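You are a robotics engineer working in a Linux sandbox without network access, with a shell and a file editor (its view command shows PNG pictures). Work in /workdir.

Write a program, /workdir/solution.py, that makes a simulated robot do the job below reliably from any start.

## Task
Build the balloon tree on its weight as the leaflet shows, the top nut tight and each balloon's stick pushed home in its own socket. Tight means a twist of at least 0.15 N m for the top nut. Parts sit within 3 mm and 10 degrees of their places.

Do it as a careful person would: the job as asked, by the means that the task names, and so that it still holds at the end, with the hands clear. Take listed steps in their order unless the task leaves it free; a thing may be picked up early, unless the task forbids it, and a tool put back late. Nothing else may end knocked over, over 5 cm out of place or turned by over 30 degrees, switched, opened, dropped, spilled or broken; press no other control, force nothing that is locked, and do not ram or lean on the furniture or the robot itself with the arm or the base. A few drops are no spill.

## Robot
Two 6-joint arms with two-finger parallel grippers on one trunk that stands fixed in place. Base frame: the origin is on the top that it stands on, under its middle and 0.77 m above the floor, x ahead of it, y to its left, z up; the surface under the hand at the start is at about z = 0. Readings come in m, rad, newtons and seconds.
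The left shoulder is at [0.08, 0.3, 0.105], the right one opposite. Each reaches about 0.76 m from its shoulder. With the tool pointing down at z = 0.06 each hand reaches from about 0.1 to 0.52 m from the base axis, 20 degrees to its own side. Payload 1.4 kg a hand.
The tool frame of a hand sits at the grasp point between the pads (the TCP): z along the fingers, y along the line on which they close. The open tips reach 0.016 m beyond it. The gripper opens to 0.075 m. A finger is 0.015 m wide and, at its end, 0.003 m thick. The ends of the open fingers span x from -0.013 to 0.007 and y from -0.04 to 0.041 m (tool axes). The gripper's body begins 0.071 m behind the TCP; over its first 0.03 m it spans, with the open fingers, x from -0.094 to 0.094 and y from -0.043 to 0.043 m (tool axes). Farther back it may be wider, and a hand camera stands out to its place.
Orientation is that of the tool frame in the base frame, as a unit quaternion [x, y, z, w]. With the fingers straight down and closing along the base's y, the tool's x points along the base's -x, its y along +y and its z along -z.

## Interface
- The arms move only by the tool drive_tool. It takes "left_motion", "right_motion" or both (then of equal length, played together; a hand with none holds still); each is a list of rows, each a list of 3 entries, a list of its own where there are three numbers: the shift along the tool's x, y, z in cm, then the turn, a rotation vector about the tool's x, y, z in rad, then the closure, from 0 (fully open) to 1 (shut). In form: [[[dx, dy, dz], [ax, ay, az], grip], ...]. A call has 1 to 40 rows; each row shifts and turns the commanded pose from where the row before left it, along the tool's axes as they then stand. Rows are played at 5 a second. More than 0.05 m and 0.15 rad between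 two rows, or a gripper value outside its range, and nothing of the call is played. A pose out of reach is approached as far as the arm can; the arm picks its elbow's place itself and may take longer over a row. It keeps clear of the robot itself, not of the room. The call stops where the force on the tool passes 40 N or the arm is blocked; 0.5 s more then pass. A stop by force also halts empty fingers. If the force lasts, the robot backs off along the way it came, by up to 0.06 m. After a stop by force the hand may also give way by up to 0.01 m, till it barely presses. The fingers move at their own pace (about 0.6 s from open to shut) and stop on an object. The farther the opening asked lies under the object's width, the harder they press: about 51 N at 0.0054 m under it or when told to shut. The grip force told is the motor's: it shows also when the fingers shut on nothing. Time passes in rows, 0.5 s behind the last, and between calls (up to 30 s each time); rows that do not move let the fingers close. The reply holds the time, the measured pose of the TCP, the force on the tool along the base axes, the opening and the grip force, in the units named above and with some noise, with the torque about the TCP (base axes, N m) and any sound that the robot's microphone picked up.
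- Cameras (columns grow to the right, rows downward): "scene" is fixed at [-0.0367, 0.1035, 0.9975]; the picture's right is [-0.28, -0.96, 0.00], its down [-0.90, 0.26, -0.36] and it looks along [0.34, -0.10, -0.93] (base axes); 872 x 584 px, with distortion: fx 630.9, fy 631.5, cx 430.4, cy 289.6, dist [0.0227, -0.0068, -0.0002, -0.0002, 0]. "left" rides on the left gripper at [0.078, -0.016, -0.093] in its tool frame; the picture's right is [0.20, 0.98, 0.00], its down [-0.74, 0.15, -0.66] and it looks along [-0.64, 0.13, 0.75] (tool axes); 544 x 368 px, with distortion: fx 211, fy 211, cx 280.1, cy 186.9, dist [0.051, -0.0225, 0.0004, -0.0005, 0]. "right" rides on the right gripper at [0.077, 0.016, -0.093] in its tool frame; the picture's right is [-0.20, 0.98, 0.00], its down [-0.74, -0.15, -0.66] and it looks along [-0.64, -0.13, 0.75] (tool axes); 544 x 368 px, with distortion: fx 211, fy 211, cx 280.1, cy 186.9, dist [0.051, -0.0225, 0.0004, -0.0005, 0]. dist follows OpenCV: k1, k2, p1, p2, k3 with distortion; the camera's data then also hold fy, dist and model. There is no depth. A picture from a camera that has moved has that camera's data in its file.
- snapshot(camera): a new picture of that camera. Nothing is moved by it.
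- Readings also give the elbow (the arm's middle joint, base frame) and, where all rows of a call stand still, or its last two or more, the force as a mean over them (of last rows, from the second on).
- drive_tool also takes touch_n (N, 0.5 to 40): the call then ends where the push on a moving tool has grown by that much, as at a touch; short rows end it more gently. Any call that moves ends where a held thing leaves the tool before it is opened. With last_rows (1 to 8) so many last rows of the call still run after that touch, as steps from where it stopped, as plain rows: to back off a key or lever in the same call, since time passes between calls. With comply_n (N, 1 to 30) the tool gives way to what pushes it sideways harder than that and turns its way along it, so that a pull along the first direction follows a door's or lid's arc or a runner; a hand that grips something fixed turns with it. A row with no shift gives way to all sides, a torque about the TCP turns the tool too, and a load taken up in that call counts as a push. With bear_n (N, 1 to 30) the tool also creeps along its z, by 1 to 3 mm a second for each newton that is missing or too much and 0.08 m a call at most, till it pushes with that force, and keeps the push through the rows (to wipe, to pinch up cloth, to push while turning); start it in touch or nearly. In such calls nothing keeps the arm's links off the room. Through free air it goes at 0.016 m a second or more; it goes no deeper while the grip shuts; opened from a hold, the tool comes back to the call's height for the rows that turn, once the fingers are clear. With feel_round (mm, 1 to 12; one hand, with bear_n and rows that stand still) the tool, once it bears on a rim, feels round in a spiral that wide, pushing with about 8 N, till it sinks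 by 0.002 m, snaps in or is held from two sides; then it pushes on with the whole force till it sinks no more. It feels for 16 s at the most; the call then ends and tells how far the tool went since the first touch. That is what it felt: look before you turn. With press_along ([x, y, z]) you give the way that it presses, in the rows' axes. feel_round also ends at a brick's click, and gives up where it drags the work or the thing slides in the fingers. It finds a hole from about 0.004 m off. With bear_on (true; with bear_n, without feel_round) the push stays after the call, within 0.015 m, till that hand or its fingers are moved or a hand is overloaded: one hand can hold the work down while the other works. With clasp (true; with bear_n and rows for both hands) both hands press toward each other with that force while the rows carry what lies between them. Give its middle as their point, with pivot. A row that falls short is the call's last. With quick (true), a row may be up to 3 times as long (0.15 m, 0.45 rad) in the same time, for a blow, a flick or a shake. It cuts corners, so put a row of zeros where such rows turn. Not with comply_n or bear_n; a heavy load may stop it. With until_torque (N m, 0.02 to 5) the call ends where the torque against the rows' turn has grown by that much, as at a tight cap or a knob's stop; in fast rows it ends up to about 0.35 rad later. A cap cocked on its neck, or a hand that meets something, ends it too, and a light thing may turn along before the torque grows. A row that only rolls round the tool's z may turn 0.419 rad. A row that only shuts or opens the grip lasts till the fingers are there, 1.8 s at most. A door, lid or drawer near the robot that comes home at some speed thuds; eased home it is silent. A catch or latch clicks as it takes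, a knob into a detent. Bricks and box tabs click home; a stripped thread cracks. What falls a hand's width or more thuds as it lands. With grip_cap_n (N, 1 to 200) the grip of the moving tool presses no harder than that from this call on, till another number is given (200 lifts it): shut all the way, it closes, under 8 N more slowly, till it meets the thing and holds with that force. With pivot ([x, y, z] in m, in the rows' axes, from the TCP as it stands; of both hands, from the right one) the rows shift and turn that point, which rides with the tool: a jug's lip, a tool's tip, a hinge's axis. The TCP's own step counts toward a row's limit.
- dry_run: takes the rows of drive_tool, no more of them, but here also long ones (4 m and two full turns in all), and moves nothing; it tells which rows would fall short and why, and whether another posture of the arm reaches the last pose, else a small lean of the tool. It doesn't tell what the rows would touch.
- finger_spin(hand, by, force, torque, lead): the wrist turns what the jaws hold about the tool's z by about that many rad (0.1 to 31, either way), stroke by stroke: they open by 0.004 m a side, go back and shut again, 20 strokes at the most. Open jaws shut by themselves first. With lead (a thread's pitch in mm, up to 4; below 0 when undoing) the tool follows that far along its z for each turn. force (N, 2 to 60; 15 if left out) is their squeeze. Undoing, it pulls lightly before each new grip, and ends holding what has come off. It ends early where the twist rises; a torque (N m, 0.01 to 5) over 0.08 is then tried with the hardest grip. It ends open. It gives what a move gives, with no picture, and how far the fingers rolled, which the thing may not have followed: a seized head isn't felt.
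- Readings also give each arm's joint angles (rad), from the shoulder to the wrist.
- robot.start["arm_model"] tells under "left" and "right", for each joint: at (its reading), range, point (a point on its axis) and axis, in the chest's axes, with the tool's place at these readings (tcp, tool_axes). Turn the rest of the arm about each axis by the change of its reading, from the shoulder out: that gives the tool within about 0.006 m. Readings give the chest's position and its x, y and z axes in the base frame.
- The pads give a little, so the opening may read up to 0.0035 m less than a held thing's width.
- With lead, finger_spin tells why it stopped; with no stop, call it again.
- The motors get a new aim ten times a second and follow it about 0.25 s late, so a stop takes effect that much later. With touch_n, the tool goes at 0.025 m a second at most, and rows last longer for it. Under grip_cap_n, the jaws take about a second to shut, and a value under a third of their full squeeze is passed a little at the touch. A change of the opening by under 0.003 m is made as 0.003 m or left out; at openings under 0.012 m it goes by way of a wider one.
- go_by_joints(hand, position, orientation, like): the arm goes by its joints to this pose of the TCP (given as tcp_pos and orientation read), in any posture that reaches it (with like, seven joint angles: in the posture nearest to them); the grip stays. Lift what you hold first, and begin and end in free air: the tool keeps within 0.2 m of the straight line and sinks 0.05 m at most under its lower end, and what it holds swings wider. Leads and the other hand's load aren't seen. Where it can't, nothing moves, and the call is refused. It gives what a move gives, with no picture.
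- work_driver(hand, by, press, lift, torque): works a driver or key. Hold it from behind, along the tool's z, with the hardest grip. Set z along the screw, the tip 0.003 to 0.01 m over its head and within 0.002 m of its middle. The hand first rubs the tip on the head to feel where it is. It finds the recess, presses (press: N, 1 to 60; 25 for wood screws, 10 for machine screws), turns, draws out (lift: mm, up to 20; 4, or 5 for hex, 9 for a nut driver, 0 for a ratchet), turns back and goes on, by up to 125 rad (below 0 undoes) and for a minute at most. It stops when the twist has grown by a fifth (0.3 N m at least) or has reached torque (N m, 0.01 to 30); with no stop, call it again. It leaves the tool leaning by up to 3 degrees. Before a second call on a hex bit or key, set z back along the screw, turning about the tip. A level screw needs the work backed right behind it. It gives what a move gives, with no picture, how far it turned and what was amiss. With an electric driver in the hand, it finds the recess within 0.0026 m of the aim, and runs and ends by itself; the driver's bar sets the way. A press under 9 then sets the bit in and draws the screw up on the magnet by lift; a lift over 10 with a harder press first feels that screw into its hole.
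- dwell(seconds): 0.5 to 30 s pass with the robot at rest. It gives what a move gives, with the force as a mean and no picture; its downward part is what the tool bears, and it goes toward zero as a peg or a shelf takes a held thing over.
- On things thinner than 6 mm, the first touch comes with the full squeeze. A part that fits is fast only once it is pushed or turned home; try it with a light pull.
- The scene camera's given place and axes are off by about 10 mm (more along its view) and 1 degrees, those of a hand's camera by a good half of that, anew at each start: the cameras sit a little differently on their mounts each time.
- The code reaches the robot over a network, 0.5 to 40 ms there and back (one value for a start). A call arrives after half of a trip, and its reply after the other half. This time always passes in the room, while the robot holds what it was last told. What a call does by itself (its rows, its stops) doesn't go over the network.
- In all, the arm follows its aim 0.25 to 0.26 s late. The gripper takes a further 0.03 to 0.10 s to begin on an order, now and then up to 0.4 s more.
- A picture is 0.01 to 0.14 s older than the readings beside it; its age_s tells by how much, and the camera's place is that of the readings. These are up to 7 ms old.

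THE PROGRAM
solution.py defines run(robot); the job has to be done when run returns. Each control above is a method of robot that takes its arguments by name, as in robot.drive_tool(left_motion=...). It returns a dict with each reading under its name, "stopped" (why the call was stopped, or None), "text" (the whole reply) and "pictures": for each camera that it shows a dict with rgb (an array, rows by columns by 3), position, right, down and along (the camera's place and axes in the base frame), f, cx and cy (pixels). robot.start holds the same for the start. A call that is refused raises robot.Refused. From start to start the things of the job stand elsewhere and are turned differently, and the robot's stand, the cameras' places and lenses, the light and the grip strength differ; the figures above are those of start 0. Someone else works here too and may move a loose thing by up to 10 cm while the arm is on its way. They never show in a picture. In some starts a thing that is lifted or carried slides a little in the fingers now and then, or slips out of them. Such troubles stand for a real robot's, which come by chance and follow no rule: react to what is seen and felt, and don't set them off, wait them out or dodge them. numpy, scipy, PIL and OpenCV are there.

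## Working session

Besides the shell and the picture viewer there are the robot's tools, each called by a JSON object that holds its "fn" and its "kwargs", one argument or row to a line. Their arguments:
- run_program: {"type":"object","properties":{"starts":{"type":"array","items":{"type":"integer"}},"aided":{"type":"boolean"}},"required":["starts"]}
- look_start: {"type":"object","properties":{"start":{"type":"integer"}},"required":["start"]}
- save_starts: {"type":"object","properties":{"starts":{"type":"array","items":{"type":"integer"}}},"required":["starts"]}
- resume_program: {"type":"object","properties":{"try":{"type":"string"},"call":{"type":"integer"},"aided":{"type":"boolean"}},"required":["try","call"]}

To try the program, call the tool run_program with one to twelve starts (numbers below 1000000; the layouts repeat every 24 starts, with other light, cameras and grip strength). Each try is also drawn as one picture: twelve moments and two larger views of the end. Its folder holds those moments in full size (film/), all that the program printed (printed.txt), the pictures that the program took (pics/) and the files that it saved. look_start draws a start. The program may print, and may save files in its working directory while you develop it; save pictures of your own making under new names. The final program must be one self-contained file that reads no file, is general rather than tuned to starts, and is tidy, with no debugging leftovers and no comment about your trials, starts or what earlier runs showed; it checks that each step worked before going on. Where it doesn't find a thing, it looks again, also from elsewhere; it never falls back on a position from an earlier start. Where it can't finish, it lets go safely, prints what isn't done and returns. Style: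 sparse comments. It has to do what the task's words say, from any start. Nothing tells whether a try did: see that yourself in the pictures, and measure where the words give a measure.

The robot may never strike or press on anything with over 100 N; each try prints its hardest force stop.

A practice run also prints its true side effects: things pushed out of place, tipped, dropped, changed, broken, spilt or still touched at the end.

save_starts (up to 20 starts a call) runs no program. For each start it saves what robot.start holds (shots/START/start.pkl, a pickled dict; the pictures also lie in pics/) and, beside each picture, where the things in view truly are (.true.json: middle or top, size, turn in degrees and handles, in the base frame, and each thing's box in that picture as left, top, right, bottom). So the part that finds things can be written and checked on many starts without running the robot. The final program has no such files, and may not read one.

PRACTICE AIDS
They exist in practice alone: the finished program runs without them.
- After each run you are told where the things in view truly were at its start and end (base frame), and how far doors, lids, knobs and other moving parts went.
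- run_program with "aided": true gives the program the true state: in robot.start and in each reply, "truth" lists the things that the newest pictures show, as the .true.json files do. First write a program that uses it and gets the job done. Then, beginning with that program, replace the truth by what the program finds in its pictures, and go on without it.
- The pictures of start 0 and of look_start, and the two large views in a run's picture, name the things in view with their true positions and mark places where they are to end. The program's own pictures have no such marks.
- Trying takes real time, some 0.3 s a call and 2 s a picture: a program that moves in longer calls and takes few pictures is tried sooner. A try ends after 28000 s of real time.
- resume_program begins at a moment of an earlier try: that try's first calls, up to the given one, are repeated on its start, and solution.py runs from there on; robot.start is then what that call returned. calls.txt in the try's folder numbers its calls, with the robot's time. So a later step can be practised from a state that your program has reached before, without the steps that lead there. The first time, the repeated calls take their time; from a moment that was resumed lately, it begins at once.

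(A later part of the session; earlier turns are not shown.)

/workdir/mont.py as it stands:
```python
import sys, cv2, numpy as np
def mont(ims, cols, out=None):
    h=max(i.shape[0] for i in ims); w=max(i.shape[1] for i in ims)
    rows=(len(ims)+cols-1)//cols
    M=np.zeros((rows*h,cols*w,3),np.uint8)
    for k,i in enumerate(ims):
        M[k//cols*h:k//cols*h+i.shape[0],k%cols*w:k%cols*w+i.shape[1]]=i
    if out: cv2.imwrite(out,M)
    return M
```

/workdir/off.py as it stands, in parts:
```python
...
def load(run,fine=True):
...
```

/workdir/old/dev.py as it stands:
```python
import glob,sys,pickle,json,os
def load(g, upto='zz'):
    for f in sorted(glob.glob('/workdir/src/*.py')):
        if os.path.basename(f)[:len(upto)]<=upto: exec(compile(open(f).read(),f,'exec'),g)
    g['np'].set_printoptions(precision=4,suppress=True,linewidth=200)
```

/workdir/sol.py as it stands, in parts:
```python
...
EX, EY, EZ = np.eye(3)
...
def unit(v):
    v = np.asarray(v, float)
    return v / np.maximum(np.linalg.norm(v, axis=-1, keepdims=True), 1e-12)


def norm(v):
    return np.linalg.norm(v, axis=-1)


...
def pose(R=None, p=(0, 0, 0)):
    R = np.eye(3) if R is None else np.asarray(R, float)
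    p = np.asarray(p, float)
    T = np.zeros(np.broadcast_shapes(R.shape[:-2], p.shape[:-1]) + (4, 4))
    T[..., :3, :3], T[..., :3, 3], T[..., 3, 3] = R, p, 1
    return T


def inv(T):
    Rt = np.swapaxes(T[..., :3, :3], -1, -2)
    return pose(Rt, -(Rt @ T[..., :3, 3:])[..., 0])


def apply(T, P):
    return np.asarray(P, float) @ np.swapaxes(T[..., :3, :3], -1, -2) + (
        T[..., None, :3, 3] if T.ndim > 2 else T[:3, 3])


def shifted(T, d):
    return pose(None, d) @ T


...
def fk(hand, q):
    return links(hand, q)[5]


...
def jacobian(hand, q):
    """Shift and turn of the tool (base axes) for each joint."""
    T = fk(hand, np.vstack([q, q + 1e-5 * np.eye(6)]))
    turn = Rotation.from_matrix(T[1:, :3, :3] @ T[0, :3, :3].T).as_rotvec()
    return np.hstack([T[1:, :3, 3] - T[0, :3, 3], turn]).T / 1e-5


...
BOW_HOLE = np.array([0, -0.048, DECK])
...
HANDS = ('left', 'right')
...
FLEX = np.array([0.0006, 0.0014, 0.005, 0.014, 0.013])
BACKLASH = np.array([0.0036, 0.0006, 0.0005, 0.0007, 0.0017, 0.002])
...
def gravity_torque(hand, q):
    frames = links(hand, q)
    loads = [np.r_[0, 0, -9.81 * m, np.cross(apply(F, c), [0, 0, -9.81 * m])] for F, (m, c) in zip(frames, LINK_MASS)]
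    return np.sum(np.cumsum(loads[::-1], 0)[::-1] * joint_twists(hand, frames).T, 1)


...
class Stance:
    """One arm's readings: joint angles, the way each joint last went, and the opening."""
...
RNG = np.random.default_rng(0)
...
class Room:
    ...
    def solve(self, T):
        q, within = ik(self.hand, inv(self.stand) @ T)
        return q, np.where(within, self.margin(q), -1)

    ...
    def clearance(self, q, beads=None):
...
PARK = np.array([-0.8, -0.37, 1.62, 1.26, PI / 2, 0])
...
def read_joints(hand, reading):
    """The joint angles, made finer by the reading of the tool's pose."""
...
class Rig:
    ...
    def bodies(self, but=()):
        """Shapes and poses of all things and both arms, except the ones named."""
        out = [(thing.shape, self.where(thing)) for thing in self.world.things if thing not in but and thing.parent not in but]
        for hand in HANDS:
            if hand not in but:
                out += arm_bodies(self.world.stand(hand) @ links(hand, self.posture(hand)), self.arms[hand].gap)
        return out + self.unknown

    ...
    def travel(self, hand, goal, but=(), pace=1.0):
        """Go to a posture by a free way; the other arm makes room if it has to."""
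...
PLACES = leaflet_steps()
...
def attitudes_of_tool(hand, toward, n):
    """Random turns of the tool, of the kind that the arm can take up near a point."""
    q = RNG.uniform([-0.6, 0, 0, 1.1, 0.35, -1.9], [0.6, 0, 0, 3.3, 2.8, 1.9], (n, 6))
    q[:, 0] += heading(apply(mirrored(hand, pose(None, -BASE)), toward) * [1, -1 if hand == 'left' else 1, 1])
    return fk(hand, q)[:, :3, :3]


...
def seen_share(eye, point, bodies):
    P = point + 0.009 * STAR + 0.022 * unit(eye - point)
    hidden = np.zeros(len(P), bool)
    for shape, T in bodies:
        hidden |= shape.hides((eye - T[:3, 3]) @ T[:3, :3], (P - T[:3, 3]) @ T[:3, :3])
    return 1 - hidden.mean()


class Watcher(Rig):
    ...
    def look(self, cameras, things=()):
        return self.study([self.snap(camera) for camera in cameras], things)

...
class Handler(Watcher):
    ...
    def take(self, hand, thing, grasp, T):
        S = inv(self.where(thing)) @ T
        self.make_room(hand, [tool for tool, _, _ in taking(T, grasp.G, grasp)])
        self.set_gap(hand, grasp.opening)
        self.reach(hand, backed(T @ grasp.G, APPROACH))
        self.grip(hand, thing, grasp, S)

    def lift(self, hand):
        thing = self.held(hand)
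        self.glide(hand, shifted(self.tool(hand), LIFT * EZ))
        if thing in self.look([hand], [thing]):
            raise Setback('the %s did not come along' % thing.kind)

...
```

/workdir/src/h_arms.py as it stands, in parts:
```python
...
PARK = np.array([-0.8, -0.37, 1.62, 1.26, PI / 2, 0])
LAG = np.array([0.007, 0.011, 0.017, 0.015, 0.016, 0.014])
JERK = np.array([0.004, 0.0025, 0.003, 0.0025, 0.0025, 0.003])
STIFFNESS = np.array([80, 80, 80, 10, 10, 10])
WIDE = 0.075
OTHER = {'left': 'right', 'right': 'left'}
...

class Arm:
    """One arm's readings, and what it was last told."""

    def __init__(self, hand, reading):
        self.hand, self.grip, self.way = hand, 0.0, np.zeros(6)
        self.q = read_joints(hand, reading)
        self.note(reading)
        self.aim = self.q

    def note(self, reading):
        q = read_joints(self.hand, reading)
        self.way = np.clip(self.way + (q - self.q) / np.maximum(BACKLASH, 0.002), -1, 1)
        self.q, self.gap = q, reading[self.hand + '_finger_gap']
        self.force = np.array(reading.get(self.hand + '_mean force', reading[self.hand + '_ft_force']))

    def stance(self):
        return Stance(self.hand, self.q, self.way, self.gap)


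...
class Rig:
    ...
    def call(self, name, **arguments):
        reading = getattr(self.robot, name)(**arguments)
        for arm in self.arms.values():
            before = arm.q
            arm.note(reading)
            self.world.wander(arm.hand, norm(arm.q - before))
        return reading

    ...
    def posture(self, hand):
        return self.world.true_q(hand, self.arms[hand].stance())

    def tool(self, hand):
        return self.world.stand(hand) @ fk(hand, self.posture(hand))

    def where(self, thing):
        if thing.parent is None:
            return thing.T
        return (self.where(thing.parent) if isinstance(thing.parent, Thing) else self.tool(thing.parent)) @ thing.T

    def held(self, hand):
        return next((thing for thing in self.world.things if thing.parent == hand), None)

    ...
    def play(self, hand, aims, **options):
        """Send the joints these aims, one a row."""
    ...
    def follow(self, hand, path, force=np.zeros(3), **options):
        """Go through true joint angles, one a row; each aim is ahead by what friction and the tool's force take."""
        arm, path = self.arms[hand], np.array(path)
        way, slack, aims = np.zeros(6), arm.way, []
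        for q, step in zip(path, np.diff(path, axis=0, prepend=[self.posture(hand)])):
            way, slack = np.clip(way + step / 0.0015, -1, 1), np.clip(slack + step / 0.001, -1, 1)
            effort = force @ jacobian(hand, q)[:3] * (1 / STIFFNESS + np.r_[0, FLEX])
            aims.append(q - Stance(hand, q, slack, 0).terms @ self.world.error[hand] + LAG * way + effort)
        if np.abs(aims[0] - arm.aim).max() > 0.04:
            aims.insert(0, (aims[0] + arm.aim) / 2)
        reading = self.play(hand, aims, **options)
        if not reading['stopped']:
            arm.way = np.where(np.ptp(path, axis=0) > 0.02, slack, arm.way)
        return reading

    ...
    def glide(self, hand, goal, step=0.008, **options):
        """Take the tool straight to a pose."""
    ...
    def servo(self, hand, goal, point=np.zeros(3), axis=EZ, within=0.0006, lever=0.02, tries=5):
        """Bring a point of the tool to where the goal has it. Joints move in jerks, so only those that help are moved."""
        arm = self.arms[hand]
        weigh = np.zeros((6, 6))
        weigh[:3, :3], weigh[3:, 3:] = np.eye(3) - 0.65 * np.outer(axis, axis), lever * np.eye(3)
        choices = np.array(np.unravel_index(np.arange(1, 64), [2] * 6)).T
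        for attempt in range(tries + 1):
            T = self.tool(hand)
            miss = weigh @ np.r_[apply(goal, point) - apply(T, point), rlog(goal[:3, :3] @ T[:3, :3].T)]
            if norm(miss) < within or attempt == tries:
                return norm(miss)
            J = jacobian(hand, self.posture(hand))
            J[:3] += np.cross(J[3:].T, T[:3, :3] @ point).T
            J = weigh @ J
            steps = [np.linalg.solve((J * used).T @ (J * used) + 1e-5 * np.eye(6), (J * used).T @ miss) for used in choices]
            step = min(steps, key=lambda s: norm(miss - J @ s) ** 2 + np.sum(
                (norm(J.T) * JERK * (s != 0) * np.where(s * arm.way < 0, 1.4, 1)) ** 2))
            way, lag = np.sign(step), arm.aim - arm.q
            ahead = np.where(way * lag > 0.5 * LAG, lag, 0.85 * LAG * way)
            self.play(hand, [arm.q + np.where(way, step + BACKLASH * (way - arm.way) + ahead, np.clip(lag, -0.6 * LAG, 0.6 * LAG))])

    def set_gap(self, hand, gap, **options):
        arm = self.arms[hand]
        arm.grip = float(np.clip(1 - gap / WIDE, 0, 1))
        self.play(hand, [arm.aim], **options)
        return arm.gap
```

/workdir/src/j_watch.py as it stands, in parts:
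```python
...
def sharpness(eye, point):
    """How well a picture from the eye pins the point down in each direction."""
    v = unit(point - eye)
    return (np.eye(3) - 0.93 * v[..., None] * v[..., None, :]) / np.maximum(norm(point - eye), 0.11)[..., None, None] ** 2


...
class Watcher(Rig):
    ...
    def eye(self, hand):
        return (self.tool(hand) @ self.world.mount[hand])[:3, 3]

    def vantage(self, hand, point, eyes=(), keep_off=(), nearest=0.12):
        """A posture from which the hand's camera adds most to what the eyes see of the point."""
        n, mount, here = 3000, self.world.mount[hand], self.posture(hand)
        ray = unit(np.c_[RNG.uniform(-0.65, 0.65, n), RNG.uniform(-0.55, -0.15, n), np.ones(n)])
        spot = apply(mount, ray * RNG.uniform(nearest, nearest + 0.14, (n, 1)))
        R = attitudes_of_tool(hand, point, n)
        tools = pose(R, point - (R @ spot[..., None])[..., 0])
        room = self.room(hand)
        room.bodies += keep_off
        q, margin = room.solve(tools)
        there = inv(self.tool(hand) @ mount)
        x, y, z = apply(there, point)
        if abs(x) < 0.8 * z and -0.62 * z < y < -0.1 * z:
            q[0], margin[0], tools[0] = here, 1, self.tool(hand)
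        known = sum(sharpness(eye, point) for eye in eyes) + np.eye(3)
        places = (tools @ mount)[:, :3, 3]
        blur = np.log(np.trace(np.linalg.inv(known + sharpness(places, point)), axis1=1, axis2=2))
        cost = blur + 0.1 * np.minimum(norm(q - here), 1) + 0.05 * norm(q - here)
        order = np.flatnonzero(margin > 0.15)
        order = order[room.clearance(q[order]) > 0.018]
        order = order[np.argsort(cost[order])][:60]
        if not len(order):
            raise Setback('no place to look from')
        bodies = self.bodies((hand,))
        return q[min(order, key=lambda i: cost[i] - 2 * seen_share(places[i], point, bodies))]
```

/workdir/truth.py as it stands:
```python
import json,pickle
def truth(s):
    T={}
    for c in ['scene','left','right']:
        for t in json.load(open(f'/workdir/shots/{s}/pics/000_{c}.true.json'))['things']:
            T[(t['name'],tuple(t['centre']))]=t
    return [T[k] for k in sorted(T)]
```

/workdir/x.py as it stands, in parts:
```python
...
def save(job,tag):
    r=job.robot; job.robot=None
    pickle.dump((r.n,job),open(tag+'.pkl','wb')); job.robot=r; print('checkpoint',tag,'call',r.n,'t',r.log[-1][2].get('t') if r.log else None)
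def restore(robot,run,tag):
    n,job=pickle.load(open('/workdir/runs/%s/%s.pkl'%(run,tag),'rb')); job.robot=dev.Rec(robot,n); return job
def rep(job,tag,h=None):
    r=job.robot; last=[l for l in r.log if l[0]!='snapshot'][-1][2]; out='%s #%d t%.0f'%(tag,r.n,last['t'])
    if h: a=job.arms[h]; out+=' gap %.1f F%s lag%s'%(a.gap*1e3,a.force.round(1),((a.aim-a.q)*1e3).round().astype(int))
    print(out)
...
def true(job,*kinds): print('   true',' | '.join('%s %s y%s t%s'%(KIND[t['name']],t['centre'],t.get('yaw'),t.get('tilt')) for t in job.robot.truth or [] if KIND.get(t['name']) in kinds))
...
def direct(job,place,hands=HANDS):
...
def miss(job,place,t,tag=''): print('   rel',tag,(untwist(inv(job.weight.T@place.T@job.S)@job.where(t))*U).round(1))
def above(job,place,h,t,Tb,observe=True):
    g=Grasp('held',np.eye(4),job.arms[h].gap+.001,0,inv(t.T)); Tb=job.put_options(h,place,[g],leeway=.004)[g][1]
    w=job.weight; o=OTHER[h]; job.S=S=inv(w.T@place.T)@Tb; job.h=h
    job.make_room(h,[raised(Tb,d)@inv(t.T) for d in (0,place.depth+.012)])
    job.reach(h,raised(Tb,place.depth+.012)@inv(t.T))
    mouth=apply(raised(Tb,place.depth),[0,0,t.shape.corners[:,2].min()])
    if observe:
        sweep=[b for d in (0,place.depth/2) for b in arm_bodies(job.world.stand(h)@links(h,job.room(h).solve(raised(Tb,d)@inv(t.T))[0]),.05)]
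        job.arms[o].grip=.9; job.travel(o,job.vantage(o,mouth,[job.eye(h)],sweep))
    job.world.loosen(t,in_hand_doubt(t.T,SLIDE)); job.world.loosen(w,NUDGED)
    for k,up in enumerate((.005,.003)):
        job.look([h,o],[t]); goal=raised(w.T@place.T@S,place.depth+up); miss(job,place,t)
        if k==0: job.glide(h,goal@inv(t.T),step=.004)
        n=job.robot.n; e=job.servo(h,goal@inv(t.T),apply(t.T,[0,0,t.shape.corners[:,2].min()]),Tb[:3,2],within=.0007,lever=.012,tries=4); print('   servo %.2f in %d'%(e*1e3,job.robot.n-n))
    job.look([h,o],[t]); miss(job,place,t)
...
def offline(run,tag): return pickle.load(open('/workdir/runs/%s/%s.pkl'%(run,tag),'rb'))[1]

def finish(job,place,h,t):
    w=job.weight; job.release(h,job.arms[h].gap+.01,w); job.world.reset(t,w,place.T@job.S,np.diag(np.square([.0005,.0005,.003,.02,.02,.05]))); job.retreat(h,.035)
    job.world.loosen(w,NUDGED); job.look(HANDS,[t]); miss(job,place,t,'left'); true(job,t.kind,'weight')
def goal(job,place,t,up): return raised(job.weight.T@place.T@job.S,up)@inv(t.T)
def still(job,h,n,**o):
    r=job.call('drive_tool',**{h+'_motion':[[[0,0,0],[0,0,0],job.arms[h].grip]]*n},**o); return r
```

```bash
cd /workdir && cat > t32.py <<'E'
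from x import *
job=offline('018_start21','crash'); hand='left'; point=apply(job.weight.T,BOW_HOLE)
for gap in (.075,.008):
    job.arms['left'].gap=gap
    n, mount = 12000, job.world.mount[hand]
    ray = unit(np.c_[RNG.uniform(-0.65, 0.65, n), RNG.uniform(-0.55, -0.15, n), np.ones(n)]); d=RNG.uniform(.12,.26, (n, 1))
    spot = apply(mount, ray * d); R = attitudes_of_tool(hand, point, n); tools = pose(R, point - (R @ spot[..., None])[..., 0])
    room=job.room(hand); t0=time.time(); q,m=room.solve(tools); i=np.flatnonzero(m>.15); c=room.clearance(q[i]); print(len(i),(c>.018).sum(),(c>.01).sum(),time.time()-t0)
    i=i[c>.018]; eyes=(tools@mount)[i,:3,3]; B=job.bodies((hand,))
    for k in np.argsort(d[i,0])[:12]: print(q[i[k]].round(2),eyes[k].round(2),d[i[k]].round(2),ray[i[k]].round(2),round(seen_share(eyes[k],point,B),2))
E
python t32.py
```

```text
3065 12 41 1.1927034854888916
[ 0.54  0.53  1.59  1.28  0.66 -1.47] [0.35 0.14 0.06] [0.21] [-0.45 -0.34  0.82] 0.86
[0.5  0.61 1.49 1.27 0.6  0.61] [0.29 0.05 0.22] [0.22] [ 0.48 -0.37  0.8 ] 0.43
[0.5  0.55 1.59 1.16 0.69 1.03] [0.3  0.03 0.22] [0.22] [ 0.5  -0.27  0.82] 0.0
[0.46 0.55 1.63 1.43 0.45 0.22] [0.26 0.11 0.22] [0.22] [ 0.36 -0.23  0.91] 0.43
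[ 0.55  0.08  1.99  1.21  1.07 -0.1 ] [0.18 0.19 0.18] [0.23] [-0.36 -0.2   0.91] 1.0
[ 0.56  0.4   1.54  1.34  1.02 -0.67] [0.29 0.18 0.16] [0.23] [-0.39 -0.41  0.83] 1.0
[0.54 0.31 1.69 1.23 1.08 1.72] [ 0.31 -0.01  0.22] [0.23] [ 0.39 -0.27  0.88] 0.57
[0.54 0.6  1.39 1.43 0.9  1.11] [ 0.3  -0.    0.23] [0.23] [ 0.37 -0.33  0.87] 0.57
[ 0.59  0.27  1.62  1.41  0.94 -0.9 ] [0.27 0.19 0.17] [0.24] [-0.17 -0.35  0.92] 1.0
[0.72 0.34 1.38 1.35 1.24 1.51] [ 0.26 -0.05  0.27] [0.25] [ 0.43 -0.3   0.85] 0.0
[ 2.3  -0.1   2.31  1.36  2.1  -0.63] [0.08 0.18 0.21] [0.26] [ 0.49 -0.31  0.81] 0.71
[ 0.6   0.25  1.66  1.1   0.89 -1.64] [0.39 0.13 0.13] [0.26] [-0.53 -0.2   0.82] 0.86
2993 10 42 0.44393062591552734
[ 0.46  0.35  1.76  1.36  0.68 -0.46] [0.23 0.18 0.17] [0.22] [ 0.01 -0.38  0.92] 1.0
[ 0.52  0.27  1.7   1.41  0.66 -0.8 ] [0.24 0.18 0.16] [0.22] [ 0.08 -0.46  0.88] 1.0
[ 0.58  0.1   1.94  1.17  1.2  -0.18] [0.19 0.19 0.17] [0.22] [-0.47 -0.22  0.85] 1.0
[ 0.54  0.23  1.71  1.36  0.72 -0.81] [0.25 0.18 0.16] [0.22] [ 0.01 -0.47  0.89] 1.0
[0.43 0.3  1.83 0.97 0.59 0.74] [0.25 0.09 0.23] [0.22] [ 0.46 -0.36  0.81] 0.29
[ 0.53  0.23  1.69  1.34  0.81 -1.07] [0.28 0.19 0.15] [0.23] [-0.18 -0.43  0.88] 1.0
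[ 0.51  0.27  1.84  1.01  0.68 -1.81] [0.38 0.14 0.08] [0.24] [-0.48 -0.16  0.86] 0.86
[0.5  0.48 1.44 1.31 0.75 0.71] [0.28 0.05 0.25] [0.24] [ 0.45 -0.41  0.8 ] 0.14
[ 2.35 -0.13  2.33  1.06  2.66  0.78] [0.   0.19 0.09] [0.25] [ 0.11 -0.45  0.89] 0.86
[0.45 0.12 1.76 1.03 0.89 1.12] [0.26 0.06 0.28] [0.26] [ 0.5  -0.4   0.77] 0.0
```

```bash
cd /workdir && python - <<'E'
s=open('src/j_watch.py').read()
a=s.index('    def vantage')
s=s[:a]+'''    def vantage(self, hand, point, eyes=(), keep_off=()):
        """A posture from which the hand's camera adds most to what the eyes see of the point, or None."""
        n, mount, here = 4000, self.world.mount[hand], self.posture(hand)
        room, bodies = self.room(hand, gap=NARROW), self.bodies((hand,))
        room.bodies += keep_off
        known = sum(sharpness(eye, point) for eye in eyes) + np.eye(3)

        def best(q):
            C = room.tool(q) @ mount
            x, y, z = apply(inv(C), point[None])[:, 0].T
            ok = (np.abs(x) < 0.75 * z) & (-y > 0.1 * z) & (-y < 0.6 * z) & (z > 0.1) & (room.margin(q) > 0.15) & (q[:, 0] < 1.9)
            ok[ok] = room.clearance(q[ok]) > 0.018
            q, places = q[ok], C[ok, :3, 3]
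            blur = np.log(np.trace(np.linalg.inv(known + sharpness(places, point)), axis1=1, axis2=2))
            cost = blur + np.minimum(norm(q - here), 0.1) + 0.06 * norm(q - here)
            return q[sorted(np.argsort(cost)[:30], key=lambda i: cost[i] - 2 * seen_share(places[i], point, bodies))[:6]]

        ray = unit(np.c_[RNG.uniform(-0.7, 0.7, n), RNG.uniform(-0.55, -0.15, n), np.ones(n)])
        spot = apply(mount, ray * RNG.uniform(0.13, 0.38, (n, 1)))
        R = attitudes_of_tool(hand, point, n)
        q, margin = room.solve(pose(R, point - (R @ spot[..., None])[..., 0]))
        q = best(np.vstack([here, q[margin > 0.15]]))
        for spread in (0.15, 0.07):
            q = best(np.vstack([q, np.repeat(q, 60, 0) + RNG.normal(size=(60 * len(q), 6)) * spread * [0.5, 1, 1, 1, 1, 2]]))
        return q[0] if len(q) else None
'''
open('src/j_watch.py','w').write(s)
s=open('src/h_arms.py').read()
s=s.replace('WIDE = 0.075','WIDE, NARROW = 0.075, 0.014')
open('src/h_arms.py','w').write(s)
s=open('x.py').read()
s=s.replace("job.arms[o].grip=.9;","job.arms[o].gap<.02 or job.set_gap(o,NARROW);")
open('x.py','w').write(s)
E
cat > t32.py <<'E'
from x import *
job=offline('018_start21','crash')
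for k in range(4):
    t0=time.time(); q=job.vantage('left',apply(job.weight.T,BOW_HOLE),[job.eye('right')]); print(q,time.time()-t0,(fk('left',q)@job.world.mount['left'])[:3,3],job.eye('right'))
E
python t32.py
```

```text
[ 0.4938  0.1191  1.9031  1.0351  0.7657 -0.8332] 0.9408848285675049 [0.2588 0.1905 0.1232] [ 0.2167 -0.0544  0.1643]
[ 0.553   0.3099  1.8433  1.2313  0.847  -0.2046] 0.17461681365966797 [0.2006 0.1631 0.1634] [ 0.2167 -0.0544  0.1643]
[ 0.702   0.1719  1.6426  1.1789  1.2117 -0.5318] 0.1529695987701416 [0.2525 0.1611 0.1862] [ 0.2167 -0.0544  0.1643]
[ 0.457   0.1899  1.9194  1.128   0.7702 -0.1306] 0.1533980369567871 [0.1999 0.1715 0.1711] [ 0.2167 -0.0544  0.1643]
```

{"fn": "resume_program", "kwargs": {
  "try": "018_start21",
  "call": 114,
  "aided": true
}}

```text
start 21: the program ran to its end; ended at 208 s after 30 calls; force stops 1, the hardest at 40 N; side effects: none; picture: runs/020_start21/film.png
truly, at the start (base frame, m): balloon weight middle [0.306, 0.058, 0.064], turned -51.0 degrees; pegged bow middle [0.23, -0.213, 0.025], turned -90.0 degrees; spacer sleeve middle [0.282, -0.089, 0.03], turned -60.0 degrees; four-socket hub middle [0.38, -0.131, 0.032], turned -90.0 degrees; spacer sleeve middle [0.45, -0.157, 0.012], turned -151.0 degrees; two-socket hub middle [0.356, -0.242, 0.03], turned 74.0 degrees; pink heart balloon middle [0.272, 0.355, 0.073], turned -85.0 degrees; pink heart balloon middle [0.342, 0.216, 0.073], turned -74.0 degrees; teal round balloon middle [0.196, 0.32, 0.076], turned -89.0 degrees; teal round balloon middle [0.413, 0.248, 0.076], turned -89.0 degrees; purple heart balloon middle [0.197, 0.214, 0.073], turned -89.0 degrees; purple heart balloon middle [0.341, 0.32, 0.073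], turned -67.0 degrees; gold star balloon middle [0.414, 0.358, 0.07], turned -89.0 degrees; top nut middle [0.257, -0.301, 0.013], turned -63.0 degrees; balloon block middle [0.307, 0.285, 0.011], turned -89.0 degrees; hub board middle [0.305, -0.168, 0.009], turned -90.0 degrees
truly, at the end (base frame, m): balloon weight middle [0.231, 0.021, 0.064], turned -88.0 degrees; pegged bow middle [0.183, 0.019, 0.042], turned 3.0 degrees; spacer sleeve middle [0.231, 0.022, 0.047], turned 178.0 degrees; four-socket hub middle [0.38, -0.131, 0.032], turned -90.0 degrees; spacer sleeve middle [0.45, -0.157, 0.012], turned -151.0 degrees; two-socket hub middle [0.356, -0.242, 0.03], turned 74.0 degrees; pink heart balloon middle [0.272, 0.355, 0.073], turned -85.0 degrees; pink heart balloon middle [0.342, 0.216, 0.073], turned -74.0 degrees; teal round balloon middle [0.196, 0.32, 0.076], turned -89.0 degrees; teal round balloon middle [0.413, 0.248, 0.076], turned -89.0 degrees; purple heart balloon middle [0.197, 0.214, 0.073], turned -89.0 degrees; purple heart balloon middle [0.341, 0.32, 0.073], turned -67.0 degrees; gold star balloon middle [0.414, 0.358, 0.07], turned -89.0 degrees; top nut middle [0.257, -0.301, 0.013], turned -63.0 degrees; balloon block middle [0.307, 0.285, 0.011], turned -89.0 degrees; hub board middle [0.305, -0.168, 0.009], turned -90.0 degrees
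   look #119 r+l: bow 142/0.36 weight 530/0.60 sleeve 120/0.42
   rel  [-0.4  0.4 21.7 -1.5 -2.6  0.2]
   servo 0.61 in 2
   look #124 r+l: bow 140/0.36 weight 549/0.60 sleeve 117/0.43
   rel  [-0.4  0.4 17.6  0.1  0.1 -2.1]
   servo 0.84 in 4
   look #130 r+l: bow 141/0.34 weight 537/0.59 sleeve 118/0.42
   rel  [ 0.3 -0.4 13.7  0.6 -0.6 -0.4]
checkpoint bow call 130 t None
down #131 t195 gap 38.2 F[2.2 8.  0.8] lag[  2 -22  11  -8  13 -12]
   rel 0.009 [1.2 0.4 4.3 0.6 0.  0.4]
down #132 t196 gap 38.2 F[1.7 7.2 1.3] lag[-12 -18  15 -11 -18  12]
   rel 0.005 [1.1 0.  2.3 0.4 0.  0.1]
down #133 t197 gap 38.2 F[-1.1  3.9  1.5] lag[-10 -14  24 -22 -15 -17]
   rel 0 [ 1.2 -0.3  0.9  0.2 -0.1  0. ]
down #134 t198 gap 38.2 F[-1.1  5.1  5.5] lag[ -9   1  28 -29  10 -14]
   rel -0.003 [ 0.9  0.2 -0.5  0.3 -0.1  0.1]
bear #135 t200 gap 38.2 F[-0.3  5.7  9. ] lag[-10   3  23 -23   9 -14]
   rel 8 [ 0.8  0.2 -1.3  0.1 -0.   0.1]
[]
after #136 t202 gap 37.8 F[-0.3  6.  10.8] lag[ -9   4  22 -23   9 -13]
   rel  [ 0.8  0.3 -1.3  0.2 -0.   0.1]
bear #137 t204 gap 37.8 F[-1.6  4.7 16. ] lag[-11  15   3  -2   7 -14]
   rel 18 [ 0.5  0.3 -2.5 -0.5  0.3  0.1]
[]
after #138 t205 gap 37.8 F[-1.9  2.3 18.6] lag[-11  15   2  -1   7 -14]
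   rel  [ 0.5  0.5 -2.6 -0.5  0.3  0.1]
   look #140 l+r: bow 83/0.42 weight 545/0.51 sleeve 122/0.41
   rel  [ 0.4  0.3 -2.4 -0.4  0.4  0. ]
   true weight [0.231, 0.021, 0.064] y-88.0 t0 | bow [0.183, 0.019, 0.042] y2.0 t3
  #141 drive_tool: stopped in row 1 (right hand): the force on the tool passed its limit at 40 N (the readings are from after the stop); the commanded pose is now the measured one | stops so far: 1, the hardest at 40 N / stopped in row 1 (right hand): the force on the tool passed its limit at 40 N (the readings are from after the stop); the commanded pose is now the measured one
  #142 drive_tool: None | stops so far: 1, the hardest at 40 N
   look #144 l+r: bow 161/0.41 weight 547/0.60 sleeve 116/0.44
   rel left [-0.2  0.1 -0.1 -0.2 -0.   0.5]
   true weight [0.231, 0.021, 0.064] y-88.0 t0 | bow [0.183, 0.019, 0.042] y3.0 t0
away #144 t208 gap 47.9 F[ 0.1 -0.4 -4.7] lag[  9 -28 -22  18   2  11]
```

```bash
cd /workdir
cat > t33.py <<'E'
from off import *
R=[]
for run in ['010_start%d'%s for s in (0,1,2,3,6,7)]:
    D=pickle.load(open('runs/%s/data.pkl'%run,'rb')); prev={}
    for l in D['log']:
        h=l['h']; q=read_joints(h,l['rep']); d=l['qc']-l['before']
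        moved=np.abs(q-prev.get(h,q)); prev[h]=q
        R.append(np.r_[l['qc']-q,d,gravity_torque(h,q),l['tag']=='go',int(run[-1]),h=='left',moved])
R=np.array(R)
for j in range(6):
    for mode in (1,0):
        i=(R[:,18]==mode)&(np.abs(R[:,6+j])>(.05 if mode else 1e-4))&(R[:,21+j]>.001); s=np.sign(R[i,6+j]); g=R[i,12+j]
        A=np.c_[s,s*np.abs(g),np.ones(i.sum()),g]; c=np.linalg.lstsq(A,R[i,j],rcond=1e-4)[0]
        print(j,'go' if mode else 'st',i.sum(),(c*1e3).round(2),'res %.1f'%(1e3*np.std(R[i,j]-A@c)),'g',g.min().round(1),g.max().round(1),end=' | ')
        if mode: print([round(1e3*np.mean((R[i,j]*s)[(R[i,19]==k)&(R[i,20]==l)]),1).item() for k in (0,1,2,3,6,7) for l in (0,1)])
        else: print()
E
python t33.py
```

```text
0 go 128 [ 6.82  0.   -1.09  0.  ] res 4.1 g 0.0 0.0 | [6.8, 4.3, 5.9, 8.4, 5.7, 9.7, 3.9, 8.1, 4.7, 6.3, 8.3, 8.3]
0 st 78 [ 3.55  0.   -3.35  0.  ] res 3.5 g 0.0 0.0 | 
1 go 138 [ 5.72  1.49 -2.55  0.46] res 3.3 g 1.1 6.4 | [11.3, 10.4, 9.1, 10.5, 10.5, 12.5, 11.1, 10.7, 11.4, 9.4, 10.1, 11.0]
1 st 42 [ 7.72  0.48 -6.78  1.87] res 5.9 g 2.4 6.6 | 
2 go 116 [10.49  1.31 34.13 -6.65] res 4.1 g 5.0 5.9 | [16.6, 18.0, 17.2, 16.9, 17.4, 20.1, 16.8, 16.3, 16.3, 18.6, 18.5, 15.9]
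2 st 109 [26.18 -2.11 16.07 -3.02] res 3.0 g 5.0 5.9 | 
3 go 140 [ 2.66 14.65  1.14 -4.31] res 4.2 g 0.4 1.0 | [15.0, 13.4, 11.2, 10.6, 14.3, 8.3, 11.3, 14.6, 13.5, 13.4, 11.7, 12.6]
3 st 96 [19.16 -9.82  2.12 -7.91] res 5.8 g 0.4 1.0 | 
4 go 136 [12.11 12.94 -0.26 -8.82] res 3.2 g -0.4 0.4 | [14.3, 17.5, 18.3, 16.6, 15.1, 14.8, 14.2, 14.7, 16.2, 14.0, 16.6, 17.5]
4 st 122 [ 11.5  -13.79  -0.81 -18.03] res 4.2 g -0.1 0.0 | 
5 go 140 [ 12.91 138.98   0.35  40.95] res 5.4 g -0.0 0.0 | [13.4, 12.5, 12.5, 16.5, 14.0, 15.1, 16.7, 16.5, 12.4, 9.7, 15.0, 17.6]
5 st 119 [  7.08 165.82   0.21 430.17] res 3.4 g -0.0 0.0 | 
```

```bash
cd /workdir && python - <<'E'
s=open('src/h_arms.py').read()
s=s.replace('LAG = np.array([0.007, 0.011, 0.017, 0.015, 0.016, 0.014])','FRICTION = np.array([0.55, 0.48, 0.82, 0.045, 0.123, 0.135])')
s=s.replace('''class Arm:''','''def lag_of(hand, q, effort=0):
    """How far an aim has to be ahead of each joint to move it."""
    return (FRICTION + 0.12 * np.abs(effort - gravity_torque(hand, q))) / STIFFNESS


class Arm:''')
s=s.replace('''            effort = force @ jacobian(hand, q)[:3] * (1 / STIFFNESS + np.r_[0, FLEX])
            aims.append(q - Stance(hand, q, slack, 0).terms @ self.world.error[hand] + LAG * way + effort)''','''            effort = force @ jacobian(hand, q)[:3]
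            ahead = lag_of(hand, q, effort) * way + effort * (1 / STIFFNESS + np.r_[0, FLEX])
            aims.append(q - Stance(hand, q, slack, 0).terms @ self.world.error[hand] + ahead)''')
s=s.replace('''            way, lag = np.sign(step), arm.aim - arm.q
            ahead = np.where(way * lag > 0.5 * LAG, lag, 0.85 * LAG * way)
            self.play(hand, [arm.q + np.where(way, step + BACKLASH * (way - arm.way) + ahead, np.clip(lag, -0.6 * LAG, 0.6 * LAG))])''','''            way, lag, full = np.sign(step), arm.aim - arm.q, lag_of(hand, arm.q)
            ahead = np.where(way * lag > 0.5 * full, lag, 0.9 * full * way)
            self.play(hand, [arm.q + np.where(way, step + BACKLASH * (way - arm.way) + ahead, np.clip(lag, -0.6 * full, 0.6 * full))])''')
open('src/h_arms.py','w').write(s)
s=open('x.py').read()
s+='''
def resync(job,h):
    a=job.arms[h]; T=fk(h,a.q); q0=a.q
    r=job.call('go_by_joints',hand=h,position=T[:3,3].tolist(),orientation=Rotation.from_matrix(T[:3,:3]).as_quat().tolist(),like=np.insert(a.q,2,0).tolist()); a.aim=q0; rep(job,'resync',h)
'''
open('x.py','w').write(s)
E
grep -n "LAG" src/*.py
cat > exp3.py <<'E'
from x import *
@guarded
def run(robot,box):
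    job=box["job"]=restore(robot,'020_start21','bow'); w=job.weight; place=PLACES[1]; h=job.h; t=job.held(h)
    job.glide(h,goal(job,place,t,-.001),step=.002); rep(job,'down',h); miss(job,place,t)
    finish(job,place,h,t)
    place=PLACES[2]; h,t,g,Ta,Tb=direct(job,place)
    job.take(h,t,g,Ta); rep(job,'gripped',h); job.lift(h); true(job,'hub4')
    above(job,place,h,t,Tb); save(job,'hub4')
    for up in (.065,.06,.054):
        job.glide(h,goal(job,place,t,up),step=.002); rep(job,'down',h); miss(job,place,t,up)
    along=(-(t.T[:3,2])).tolist()
    r=still(job,h,8,bear_n=8,press_along=along,feel_round=3); rep(job,'feel',h); miss(job,place,t)
    resync(job,h); miss(job,place,t)
    job.look(HANDS,[t]); miss(job,place,t); true(job,'hub4','weight')
    job.glide(h,shifted(job.tool(h),[0,0,.004]),step=.002); rep(job,'up',h); miss(job,place,t)
E
python -c "import x"
```

```text
(no output)
```

{"fn": "resume_program", "kwargs": {
  "try": "020_start21",
  "call": 130,
  "aided": true
}}

```text
start 21: the program ran to its end; ended at 269 s after 39 calls; force stops 0; side effects: wj hub low is still touched; picture: runs/021_start21/film.png
truly, at the start (base frame, m): balloon weight middle [0.306, 0.058, 0.064], turned -51.0 degrees; pegged bow middle [0.23, -0.213, 0.025], turned -90.0 degrees; spacer sleeve middle [0.282, -0.089, 0.03], turned -60.0 degrees; four-socket hub middle [0.38, -0.131, 0.032], turned -90.0 degrees; spacer sleeve middle [0.45, -0.157, 0.012], turned -151.0 degrees; two-socket hub middle [0.356, -0.242, 0.03], turned 74.0 degrees; pink heart balloon middle [0.272, 0.355, 0.073], turned -85.0 degrees; pink heart balloon middle [0.342, 0.216, 0.073], turned -74.0 degrees; teal round balloon middle [0.196, 0.32, 0.076], turned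 -89.0 degrees; teal round balloon middle [0.413, 0.248, 0.076], turned -89.0 degrees; purple heart balloon middle [0.197, 0.214, 0.073], turned -89.0 degrees; purple heart balloon middle [0.341, 0.32, 0.073], turned -67.0 degrees; gold star balloon middle [0.414, 0.358, 0.07], turned -89.0 degrees; top nut middle [0.257, -0.301, 0.013], turned -63.0 degrees; balloon block middle [0.307, 0.285, 0.011], turned -89.0 degrees; hub board middle [0.305, -0.168, 0.009], turned -90.0 degrees
truly, at the end (base frame, m): balloon weight middle [0.232, 0.021, 0.064], turned -88.0 degrees; pegged bow middle [0.183, 0.019, 0.042], turned 3.0 degrees; spacer sleeve middle [0.232, 0.022, 0.047], turned 178.0 degrees; four-socket hub middle [0.231, 0.021, 0.074], turned 2.0 degrees; spacer sleeve middle [0.45, -0.157, 0.012], turned -151.0 degrees; two-socket hub middle [0.356, -0.242, 0.03], turned 74.0 degrees; pink heart balloon middle [0.272, 0.355, 0.073], turned -85.0 degrees; pink heart balloon middle [0.342, 0.216, 0.073], turned -74.0 degrees; teal round balloon middle [0.196, 0.32, 0.076], turned -89.0 degrees; teal round balloon middle [0.413, 0.248, 0.076], turned -89.0 degrees; purple heart balloon middle [0.197, 0.214, 0.073], turned -89.0 degrees; purple heart balloon middle [0.341, 0.32, 0.073], turned -67.0 degrees; gold star balloon middle [0.414, 0.358, 0.07], turned -89.0 degrees; top nut middle [0.257, -0.301, 0.013], turned -63.0 degrees; hub board middle [0.305, -0.168, 0.009], turned -90.0 degrees; balloon block middle [0.307, 0.285, 0.011], turned -89.0 degrees
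down #131 t196 gap 38.2 F[2.  8.5 3.4] lag[  2 -21  25 -16   8 -15]
   rel  [0.8 0.3 0.2 0.4 0.2 0.2]
   look #135 l+r: bow 165/0.40 weight 547/0.59 sleeve 114/0.42
   rel left [-0.   0.   0.1 -0.1  0.1  0.4]
   true weight [0.231, 0.021, 0.064] y-88.0 t0 | bow [0.183, 0.019, 0.042] y3.0 t0
four-socket hub (np.float64(1.53), 'right', 'socket a-24 z17')
   look #139 r: hub4 162/0.68
   look #141 r: hub4 162/0.65
gripped #145 t216 gap 12.6 F[-1.6 -0.6  2.3] lag[ -5  14  11  -2  16 -10]
   look #147 r: hub4 121/0.56
   true hub4 [0.382, -0.129, 0.064] y-90.0 t2
   look #152 r+l: hub4 311/0.56 weight 541/0.66 bow 106/0.55 sleeve 122/0.48
   rel  [ 2.   0.4 77.   0.2 -0.3  0.2]
   servo 0.61 in 1
   look #156 r+l: hub4 309/0.55 weight 540/0.66 bow 106/0.56 sleeve 121/0.51
   rel  [ 0.5  0.  74.1  0.5  0.3  1.5]
   servo 0.68 in 3
   look #161 r+l: hub4 310/0.56 weight 536/0.67 bow 103/0.56 sleeve 121/0.51
   rel  [ 0.2 -0.3 73.9  0.6  0.4  1.8]
checkpoint hub4 call 161 t None
down #162 t244 gap 12.6 F[2.2 6.1 3.8] lag[ -7 -18  16 -16  14  14]
   rel 0.065 [ 0.9  1.1 62.5  0.5 -0.2  0.1]
down #163 t244 gap 12.6 F[2.2 5.9 4.6] lag[ -5 -19  18 -18   7  11]
   rel 0.06 [ 0.8  1.3 57.8  0.5 -0.3 -0. ]
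down #164 t246 gap 12.6 F[1.5 5.6 3.7] lag[ -4 -14  19 -15  -1  -1]
   rel 0.054 [-0.3  0.8 53.9  0.2  0.1 -0.1]
  #165 drive_tool: None | the right tool went since the first touch: [0.0002, 0.0001, -0.0003]
feel #165 t267 gap 12.6 F[-2.6 -4.6  9.9] lag[  -8  -29 -190  218   -5    4]
   rel  [-2.6 -0.1 -0.7 -0.2  0.7  0.1]
resync #166 t267 gap 12.6 F[0.  0.2 2.3] lag[-2  3  2 -4 -2  0]
   rel  [-2.2 -0.1  0.1 -0.2  0.7  0.2]
   look #168 l+r: hub4 305/0.64 weight 473/0.62 bow 111/0.47 sleeve 48/0.22
   rel  [-1.4 -0.2  0.1 -0.2  0.7  0.3]
   true weight [0.232, 0.021, 0.064] y-88.0 t0 | hub4 [0.232, 0.022, 0.072] y2.0 t1
up #169 t269 gap 12.6 F[-0.9 -1.5 -5.4] lag[ -2 -17 -19  13  -1  -2]
   rel  [-1.1  0.5  2.9  0.1  0.6  0.3]
```

```bash
cd /workdir
cat >> x.py <<'E'
def slide(job,place,h,t):
    for up in (place.depth-.008,place.depth-.02,-.001):
        if up>-.002: job.glide(h,goal(job,place,t,up),step=.002 if up>0 else .005); rep(job,'down',h); miss(job,place,t,round(up,3))
E
cat > exp3.py <<'E'
from x import *
@guarded
def run(robot,box):
    job=box["job"]=restore(robot,'021_start21','hub4'); w=job.weight; place=PLACES[2]; h=job.h; t=job.held(h)
    slide(job,place,h,t); finish(job,place,h,t)
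    for place in PLACES[3:5]:
        h,t,g,Ta,Tb=direct(job,place)
        job.take(h,t,g,Ta); rep(job,'gripped',h); job.lift(h)
        above(job,place,h,t,Tb); slide(job,place,h,t); finish(job,place,h,t)
    save(job,'hub2')
    t=[t for t in job.world.things if t.kind=='nut'][0]; print(t.T[:3,2])
    for h in HANDS: job.travel(h,PARK)
    for s in (1,-1):
        eye=t.T[:3,3]+.1*s*t.T[:3,2]; e2=t.T[:3,3]+.1*np.cross(t.T[:3,2],EZ)
        for k in range(2):
            q=job.vantage('right',apply(t.T,[0,0,s*.02]),[e2,t.T[:3,3]+.1*EZ]); job.travel('right',q); job.look(['right'],[t]); print(unit(job.eye('right')-t.T[:3,3])@t.T[:3,2])
E
python -c "import x"
```

```text
(no output)
```

{"fn": "resume_program", "kwargs": {
  "try": "021_start21",
  "call": 161,
  "aided": true
}}

```text
start 21: the program ran to its end; ended at 353 s after 83 calls; force stops 0; side effects: none; picture: runs/022_start21/film.png
truly, at the start (base frame, m): balloon weight middle [0.306, 0.058, 0.064], turned -51.0 degrees; pegged bow middle [0.23, -0.213, 0.025], turned -90.0 degrees; spacer sleeve middle [0.282, -0.089, 0.03], turned -60.0 degrees; four-socket hub middle [0.38, -0.131, 0.032], turned -90.0 degrees; spacer sleeve middle [0.45, -0.157, 0.012], turned -151.0 degrees; two-socket hub middle [0.356, -0.242, 0.03], turned 74.0 degrees; pink heart balloon middle [0.272, 0.355, 0.073], turned -85.0 degrees; pink heart balloon middle [0.342, 0.216, 0.073], turned -74.0 degrees; teal round balloon middle [0.196, 0.32, 0.076], turned -89.0 degrees; teal round balloon middle [0.413, 0.248, 0.076], turned -89.0 degrees; purple heart balloon middle [0.197, 0.214, 0.073], turned -89.0 degrees; purple heart balloon middle [0.341, 0.32, 0.073], turned -67.0 degrees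; gold star balloon middle [0.414, 0.358, 0.07], turned -89.0 degrees; top nut middle [0.257, -0.301, 0.013], turned -63.0 degrees; balloon block middle [0.307, 0.285, 0.011], turned -89.0 degrees; hub board middle [0.305, -0.168, 0.009], turned -90.0 degrees
truly, at the end (base frame, m): balloon weight middle [0.231, 0.021, 0.064], turned -88.0 degrees; pegged bow middle [0.183, 0.019, 0.042], turned 3.0 degrees; spacer sleeve middle [0.231, 0.022, 0.046], turned 178.0 degrees; four-socket hub middle [0.231, 0.021, 0.072], turned 2.0 degrees; spacer sleeve middle [0.231, 0.021, 0.087], turned -57.0 degrees; two-socket hub middle [0.232, 0.021, 0.111], turned 91.0 degrees; pink heart balloon middle [0.272, 0.355, 0.073], turned -85.0 degrees; pink heart balloon middle [0.342, 0.216, 0.073], turned -74.0 degrees; teal round balloon middle [0.196, 0.32, 0.076], turned -89.0 degrees; teal round balloon middle [0.413, 0.248, 0.076], turned -89.0 degrees; purple heart balloon middle [0.197, 0.214, 0.073], turned -89.0 degrees; purple heart balloon middle [0.341, 0.32, 0.073], turned -67.0 degrees; gold star balloon middle [0.414, 0.358, 0.07], turned -89.0 degrees; top nut middle [0.257, -0.301, 0.013], turned -63.0 degrees; hub board middle [0.305, -0.168, 0.009], turned -90.0 degrees; balloon block middle [0.307, 0.285, 0.011], turned -89.0 degrees
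 -11]
   rel 0.032 [-0.7 -1.2 38.9  0.7  0.3  0.3]
down #198 t290 gap 20.9 F[ 0.1 -0.1  5.4] lag[ -6  16  22 -16  10  11]
   rel -0.001 [ 0.  -0.3 -0.3 -0.1 -0.1 -0.1]
   look #202 l+r: sleeve 124/0.60 weight 450/0.66 bow 106/0.48 hub4 332/0.72 sleeve 34/0.12!
   rel left [ 0.1 -0.4  0.3  0.2 -0.2 -0.4]
   true weight [0.231, 0.021, 0.064] y-88.0 t0 | sleeve [0.231, 0.022, 0.047] y178.0 t0 | sleeve [0.231, 0.021, 0.088] y-57.0 t0
two-socket hub (np.float64(1.6), 'right', 'socket a12 z14')
   look #205 r: hub2 115/0.63 weight 57/0.35 bow 39/0.29 hub4 76/0.52 sleeve 22/0.33 sleeve 18/0.34
   look #207 r: hub2 107/0.53 weight 59/0.30 bow 43/0.30 hub4 85/0.53 sleeve 18/0.31 sleeve 21/0.33
gripped #211 t304 gap 12.6 F[ 4.8 -3.8  0.1] lag[  1 -13   4  -3  16 -13]
   look #213 r: hub2 45/0.27 weight 149/0.35 bow 48/0.29 hub4 81/0.51 sleeve 24/0.32 sleeve 18/0.36
   look #217 r+l: hub2 155/0.35 weight 255/0.54 bow 82/0.47 hub4 289/0.70 sleeve 124/0.56 sleeve 25/0.14
   rel  [ 1.1  1.9 37.6 -1.3  1.6  0.7]
   servo 0.53 in 4
   look #224 r+l: hub2 154/0.41 weight 242/0.55 bow 80/0.49 hub4 287/0.70 sleeve 124/0.56 sleeve 26/0.19
   rel  [-0.3 -0.5 34.4  0.2  0.  -0.3]
   servo 0.61 in 1
   look #227 r+l: hub2 156/0.38 weight 242/0.53 bow 88/0.43 hub4 290/0.69 sleeve 123/0.58 sleeve 25/0.16
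   rel  [-0.4 -0.2 32.8  1.   0.2 -0.8]
down #228 t322 gap 12.6 F[5.1 2.6 2.4] lag[  1 -18  18 -15  11 -21]
   rel 0.021 [ 0.7  1.5 18.8  0.3  0.3 -0.1]
down #229 t323 gap 12.6 F[ 1.3 -0.2  8. ] lag[ -6   4  32 -27  -3 -15]
   rel 0.009 [ 1.3  1.6 16.1  0.  -0.8  0.3]
down #230 t325 gap 12.6 F[ 0.3 -7.8 15.1] lag[  4  42  45 -42  25  -6]
   rel -0.001 [ 1.3  1.6 15.1 -0.6 -1.5  0.3]
   look #234 l+r: hub2 241/0.58 weight 201/0.58 bow 86/0.41 hub4 271/0.67 sleeve 56/0.54 sleeve 27/0.18
   rel left [-0.4 -0.3  0.6 -0.2  0.1 -0.7]
   true weight [0.231, 0.021, 0.064] y-88.0 t0 | hub2 [0.232, 0.021, 0.111] y91.0 t0
checkpoint hub2 call 234 t None
[-0.8871 -0.4616  0.002 ]
   look #238 r: nut 98/0.39 weight 53/0.30 bow 42/0.30 hub4 81/0.54 hub2 45/0.49 sleeve 16/0.26 sleeve 19/0.27
0.8984495986270227
   look #240 r: nut 112/0.32 weight 152/0.32 bow 42/0.28 hub4 70/0.53 hub2 47/0.52 sleeve 16/0.27 sleeve 18/0.33
0.7120562527520109
   look #242 r: nut 111/0.33 weight 46/0.34 bow 51/0.35 hub4 86/0.55 hub2 53/0.47 sleeve 22/0.37 sleeve 22/0.34
0.42597740178735
   look #244 r: nut 111/0.35 weight 46/0.32 bow 51/0.32 hub4 86/0.50 hub2 53/0.42 sleeve 22/0.36 sleeve 23/0.35
0.4249660032749964
```

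```bash
cd /workdir && ls runs/022_start21/pics | tail -8; python - <<'E'
import cv2,glob; from mont import mont
import numpy as np
ims=[]
for k in ('238r','240r','242r','244r'):
    im=cv2.imread('runs/022_start21/look_%s.jpg'%k); h=cv2.cvtColor(im,cv2.COLOR_BGR2HSV); m=(h[...,0]>160)&(h[...,1]>50)&(h[...,1]<150)&(h[...,2]>120)
    m=cv2.blur(m.astype(np.float32),(61,61)); y,x=np.unravel_index(m.argmax(),m.shape)
    ims.append((x,y))
fs=sorted(glob.glob('runs/022_start21/pics/*right.png'))[-4:]
out=[]
for f,(x,y) in zip(fs,ims):
    im=cv2.imread(f)[::-1,::-1].copy(); out.append(cv2.resize(cv2.getRectSubPix(im,(90,90),(x/2,y/2)),None,fx=4,fy=4,interpolation=cv2.INTER_CUBIC))
mont(out,4,'v/a.png')
E
```

```text
281_right.json
281_right.png
284_right.json
284_right.png
286_right.json
286_right.png
288_right.json
288_right.png
```

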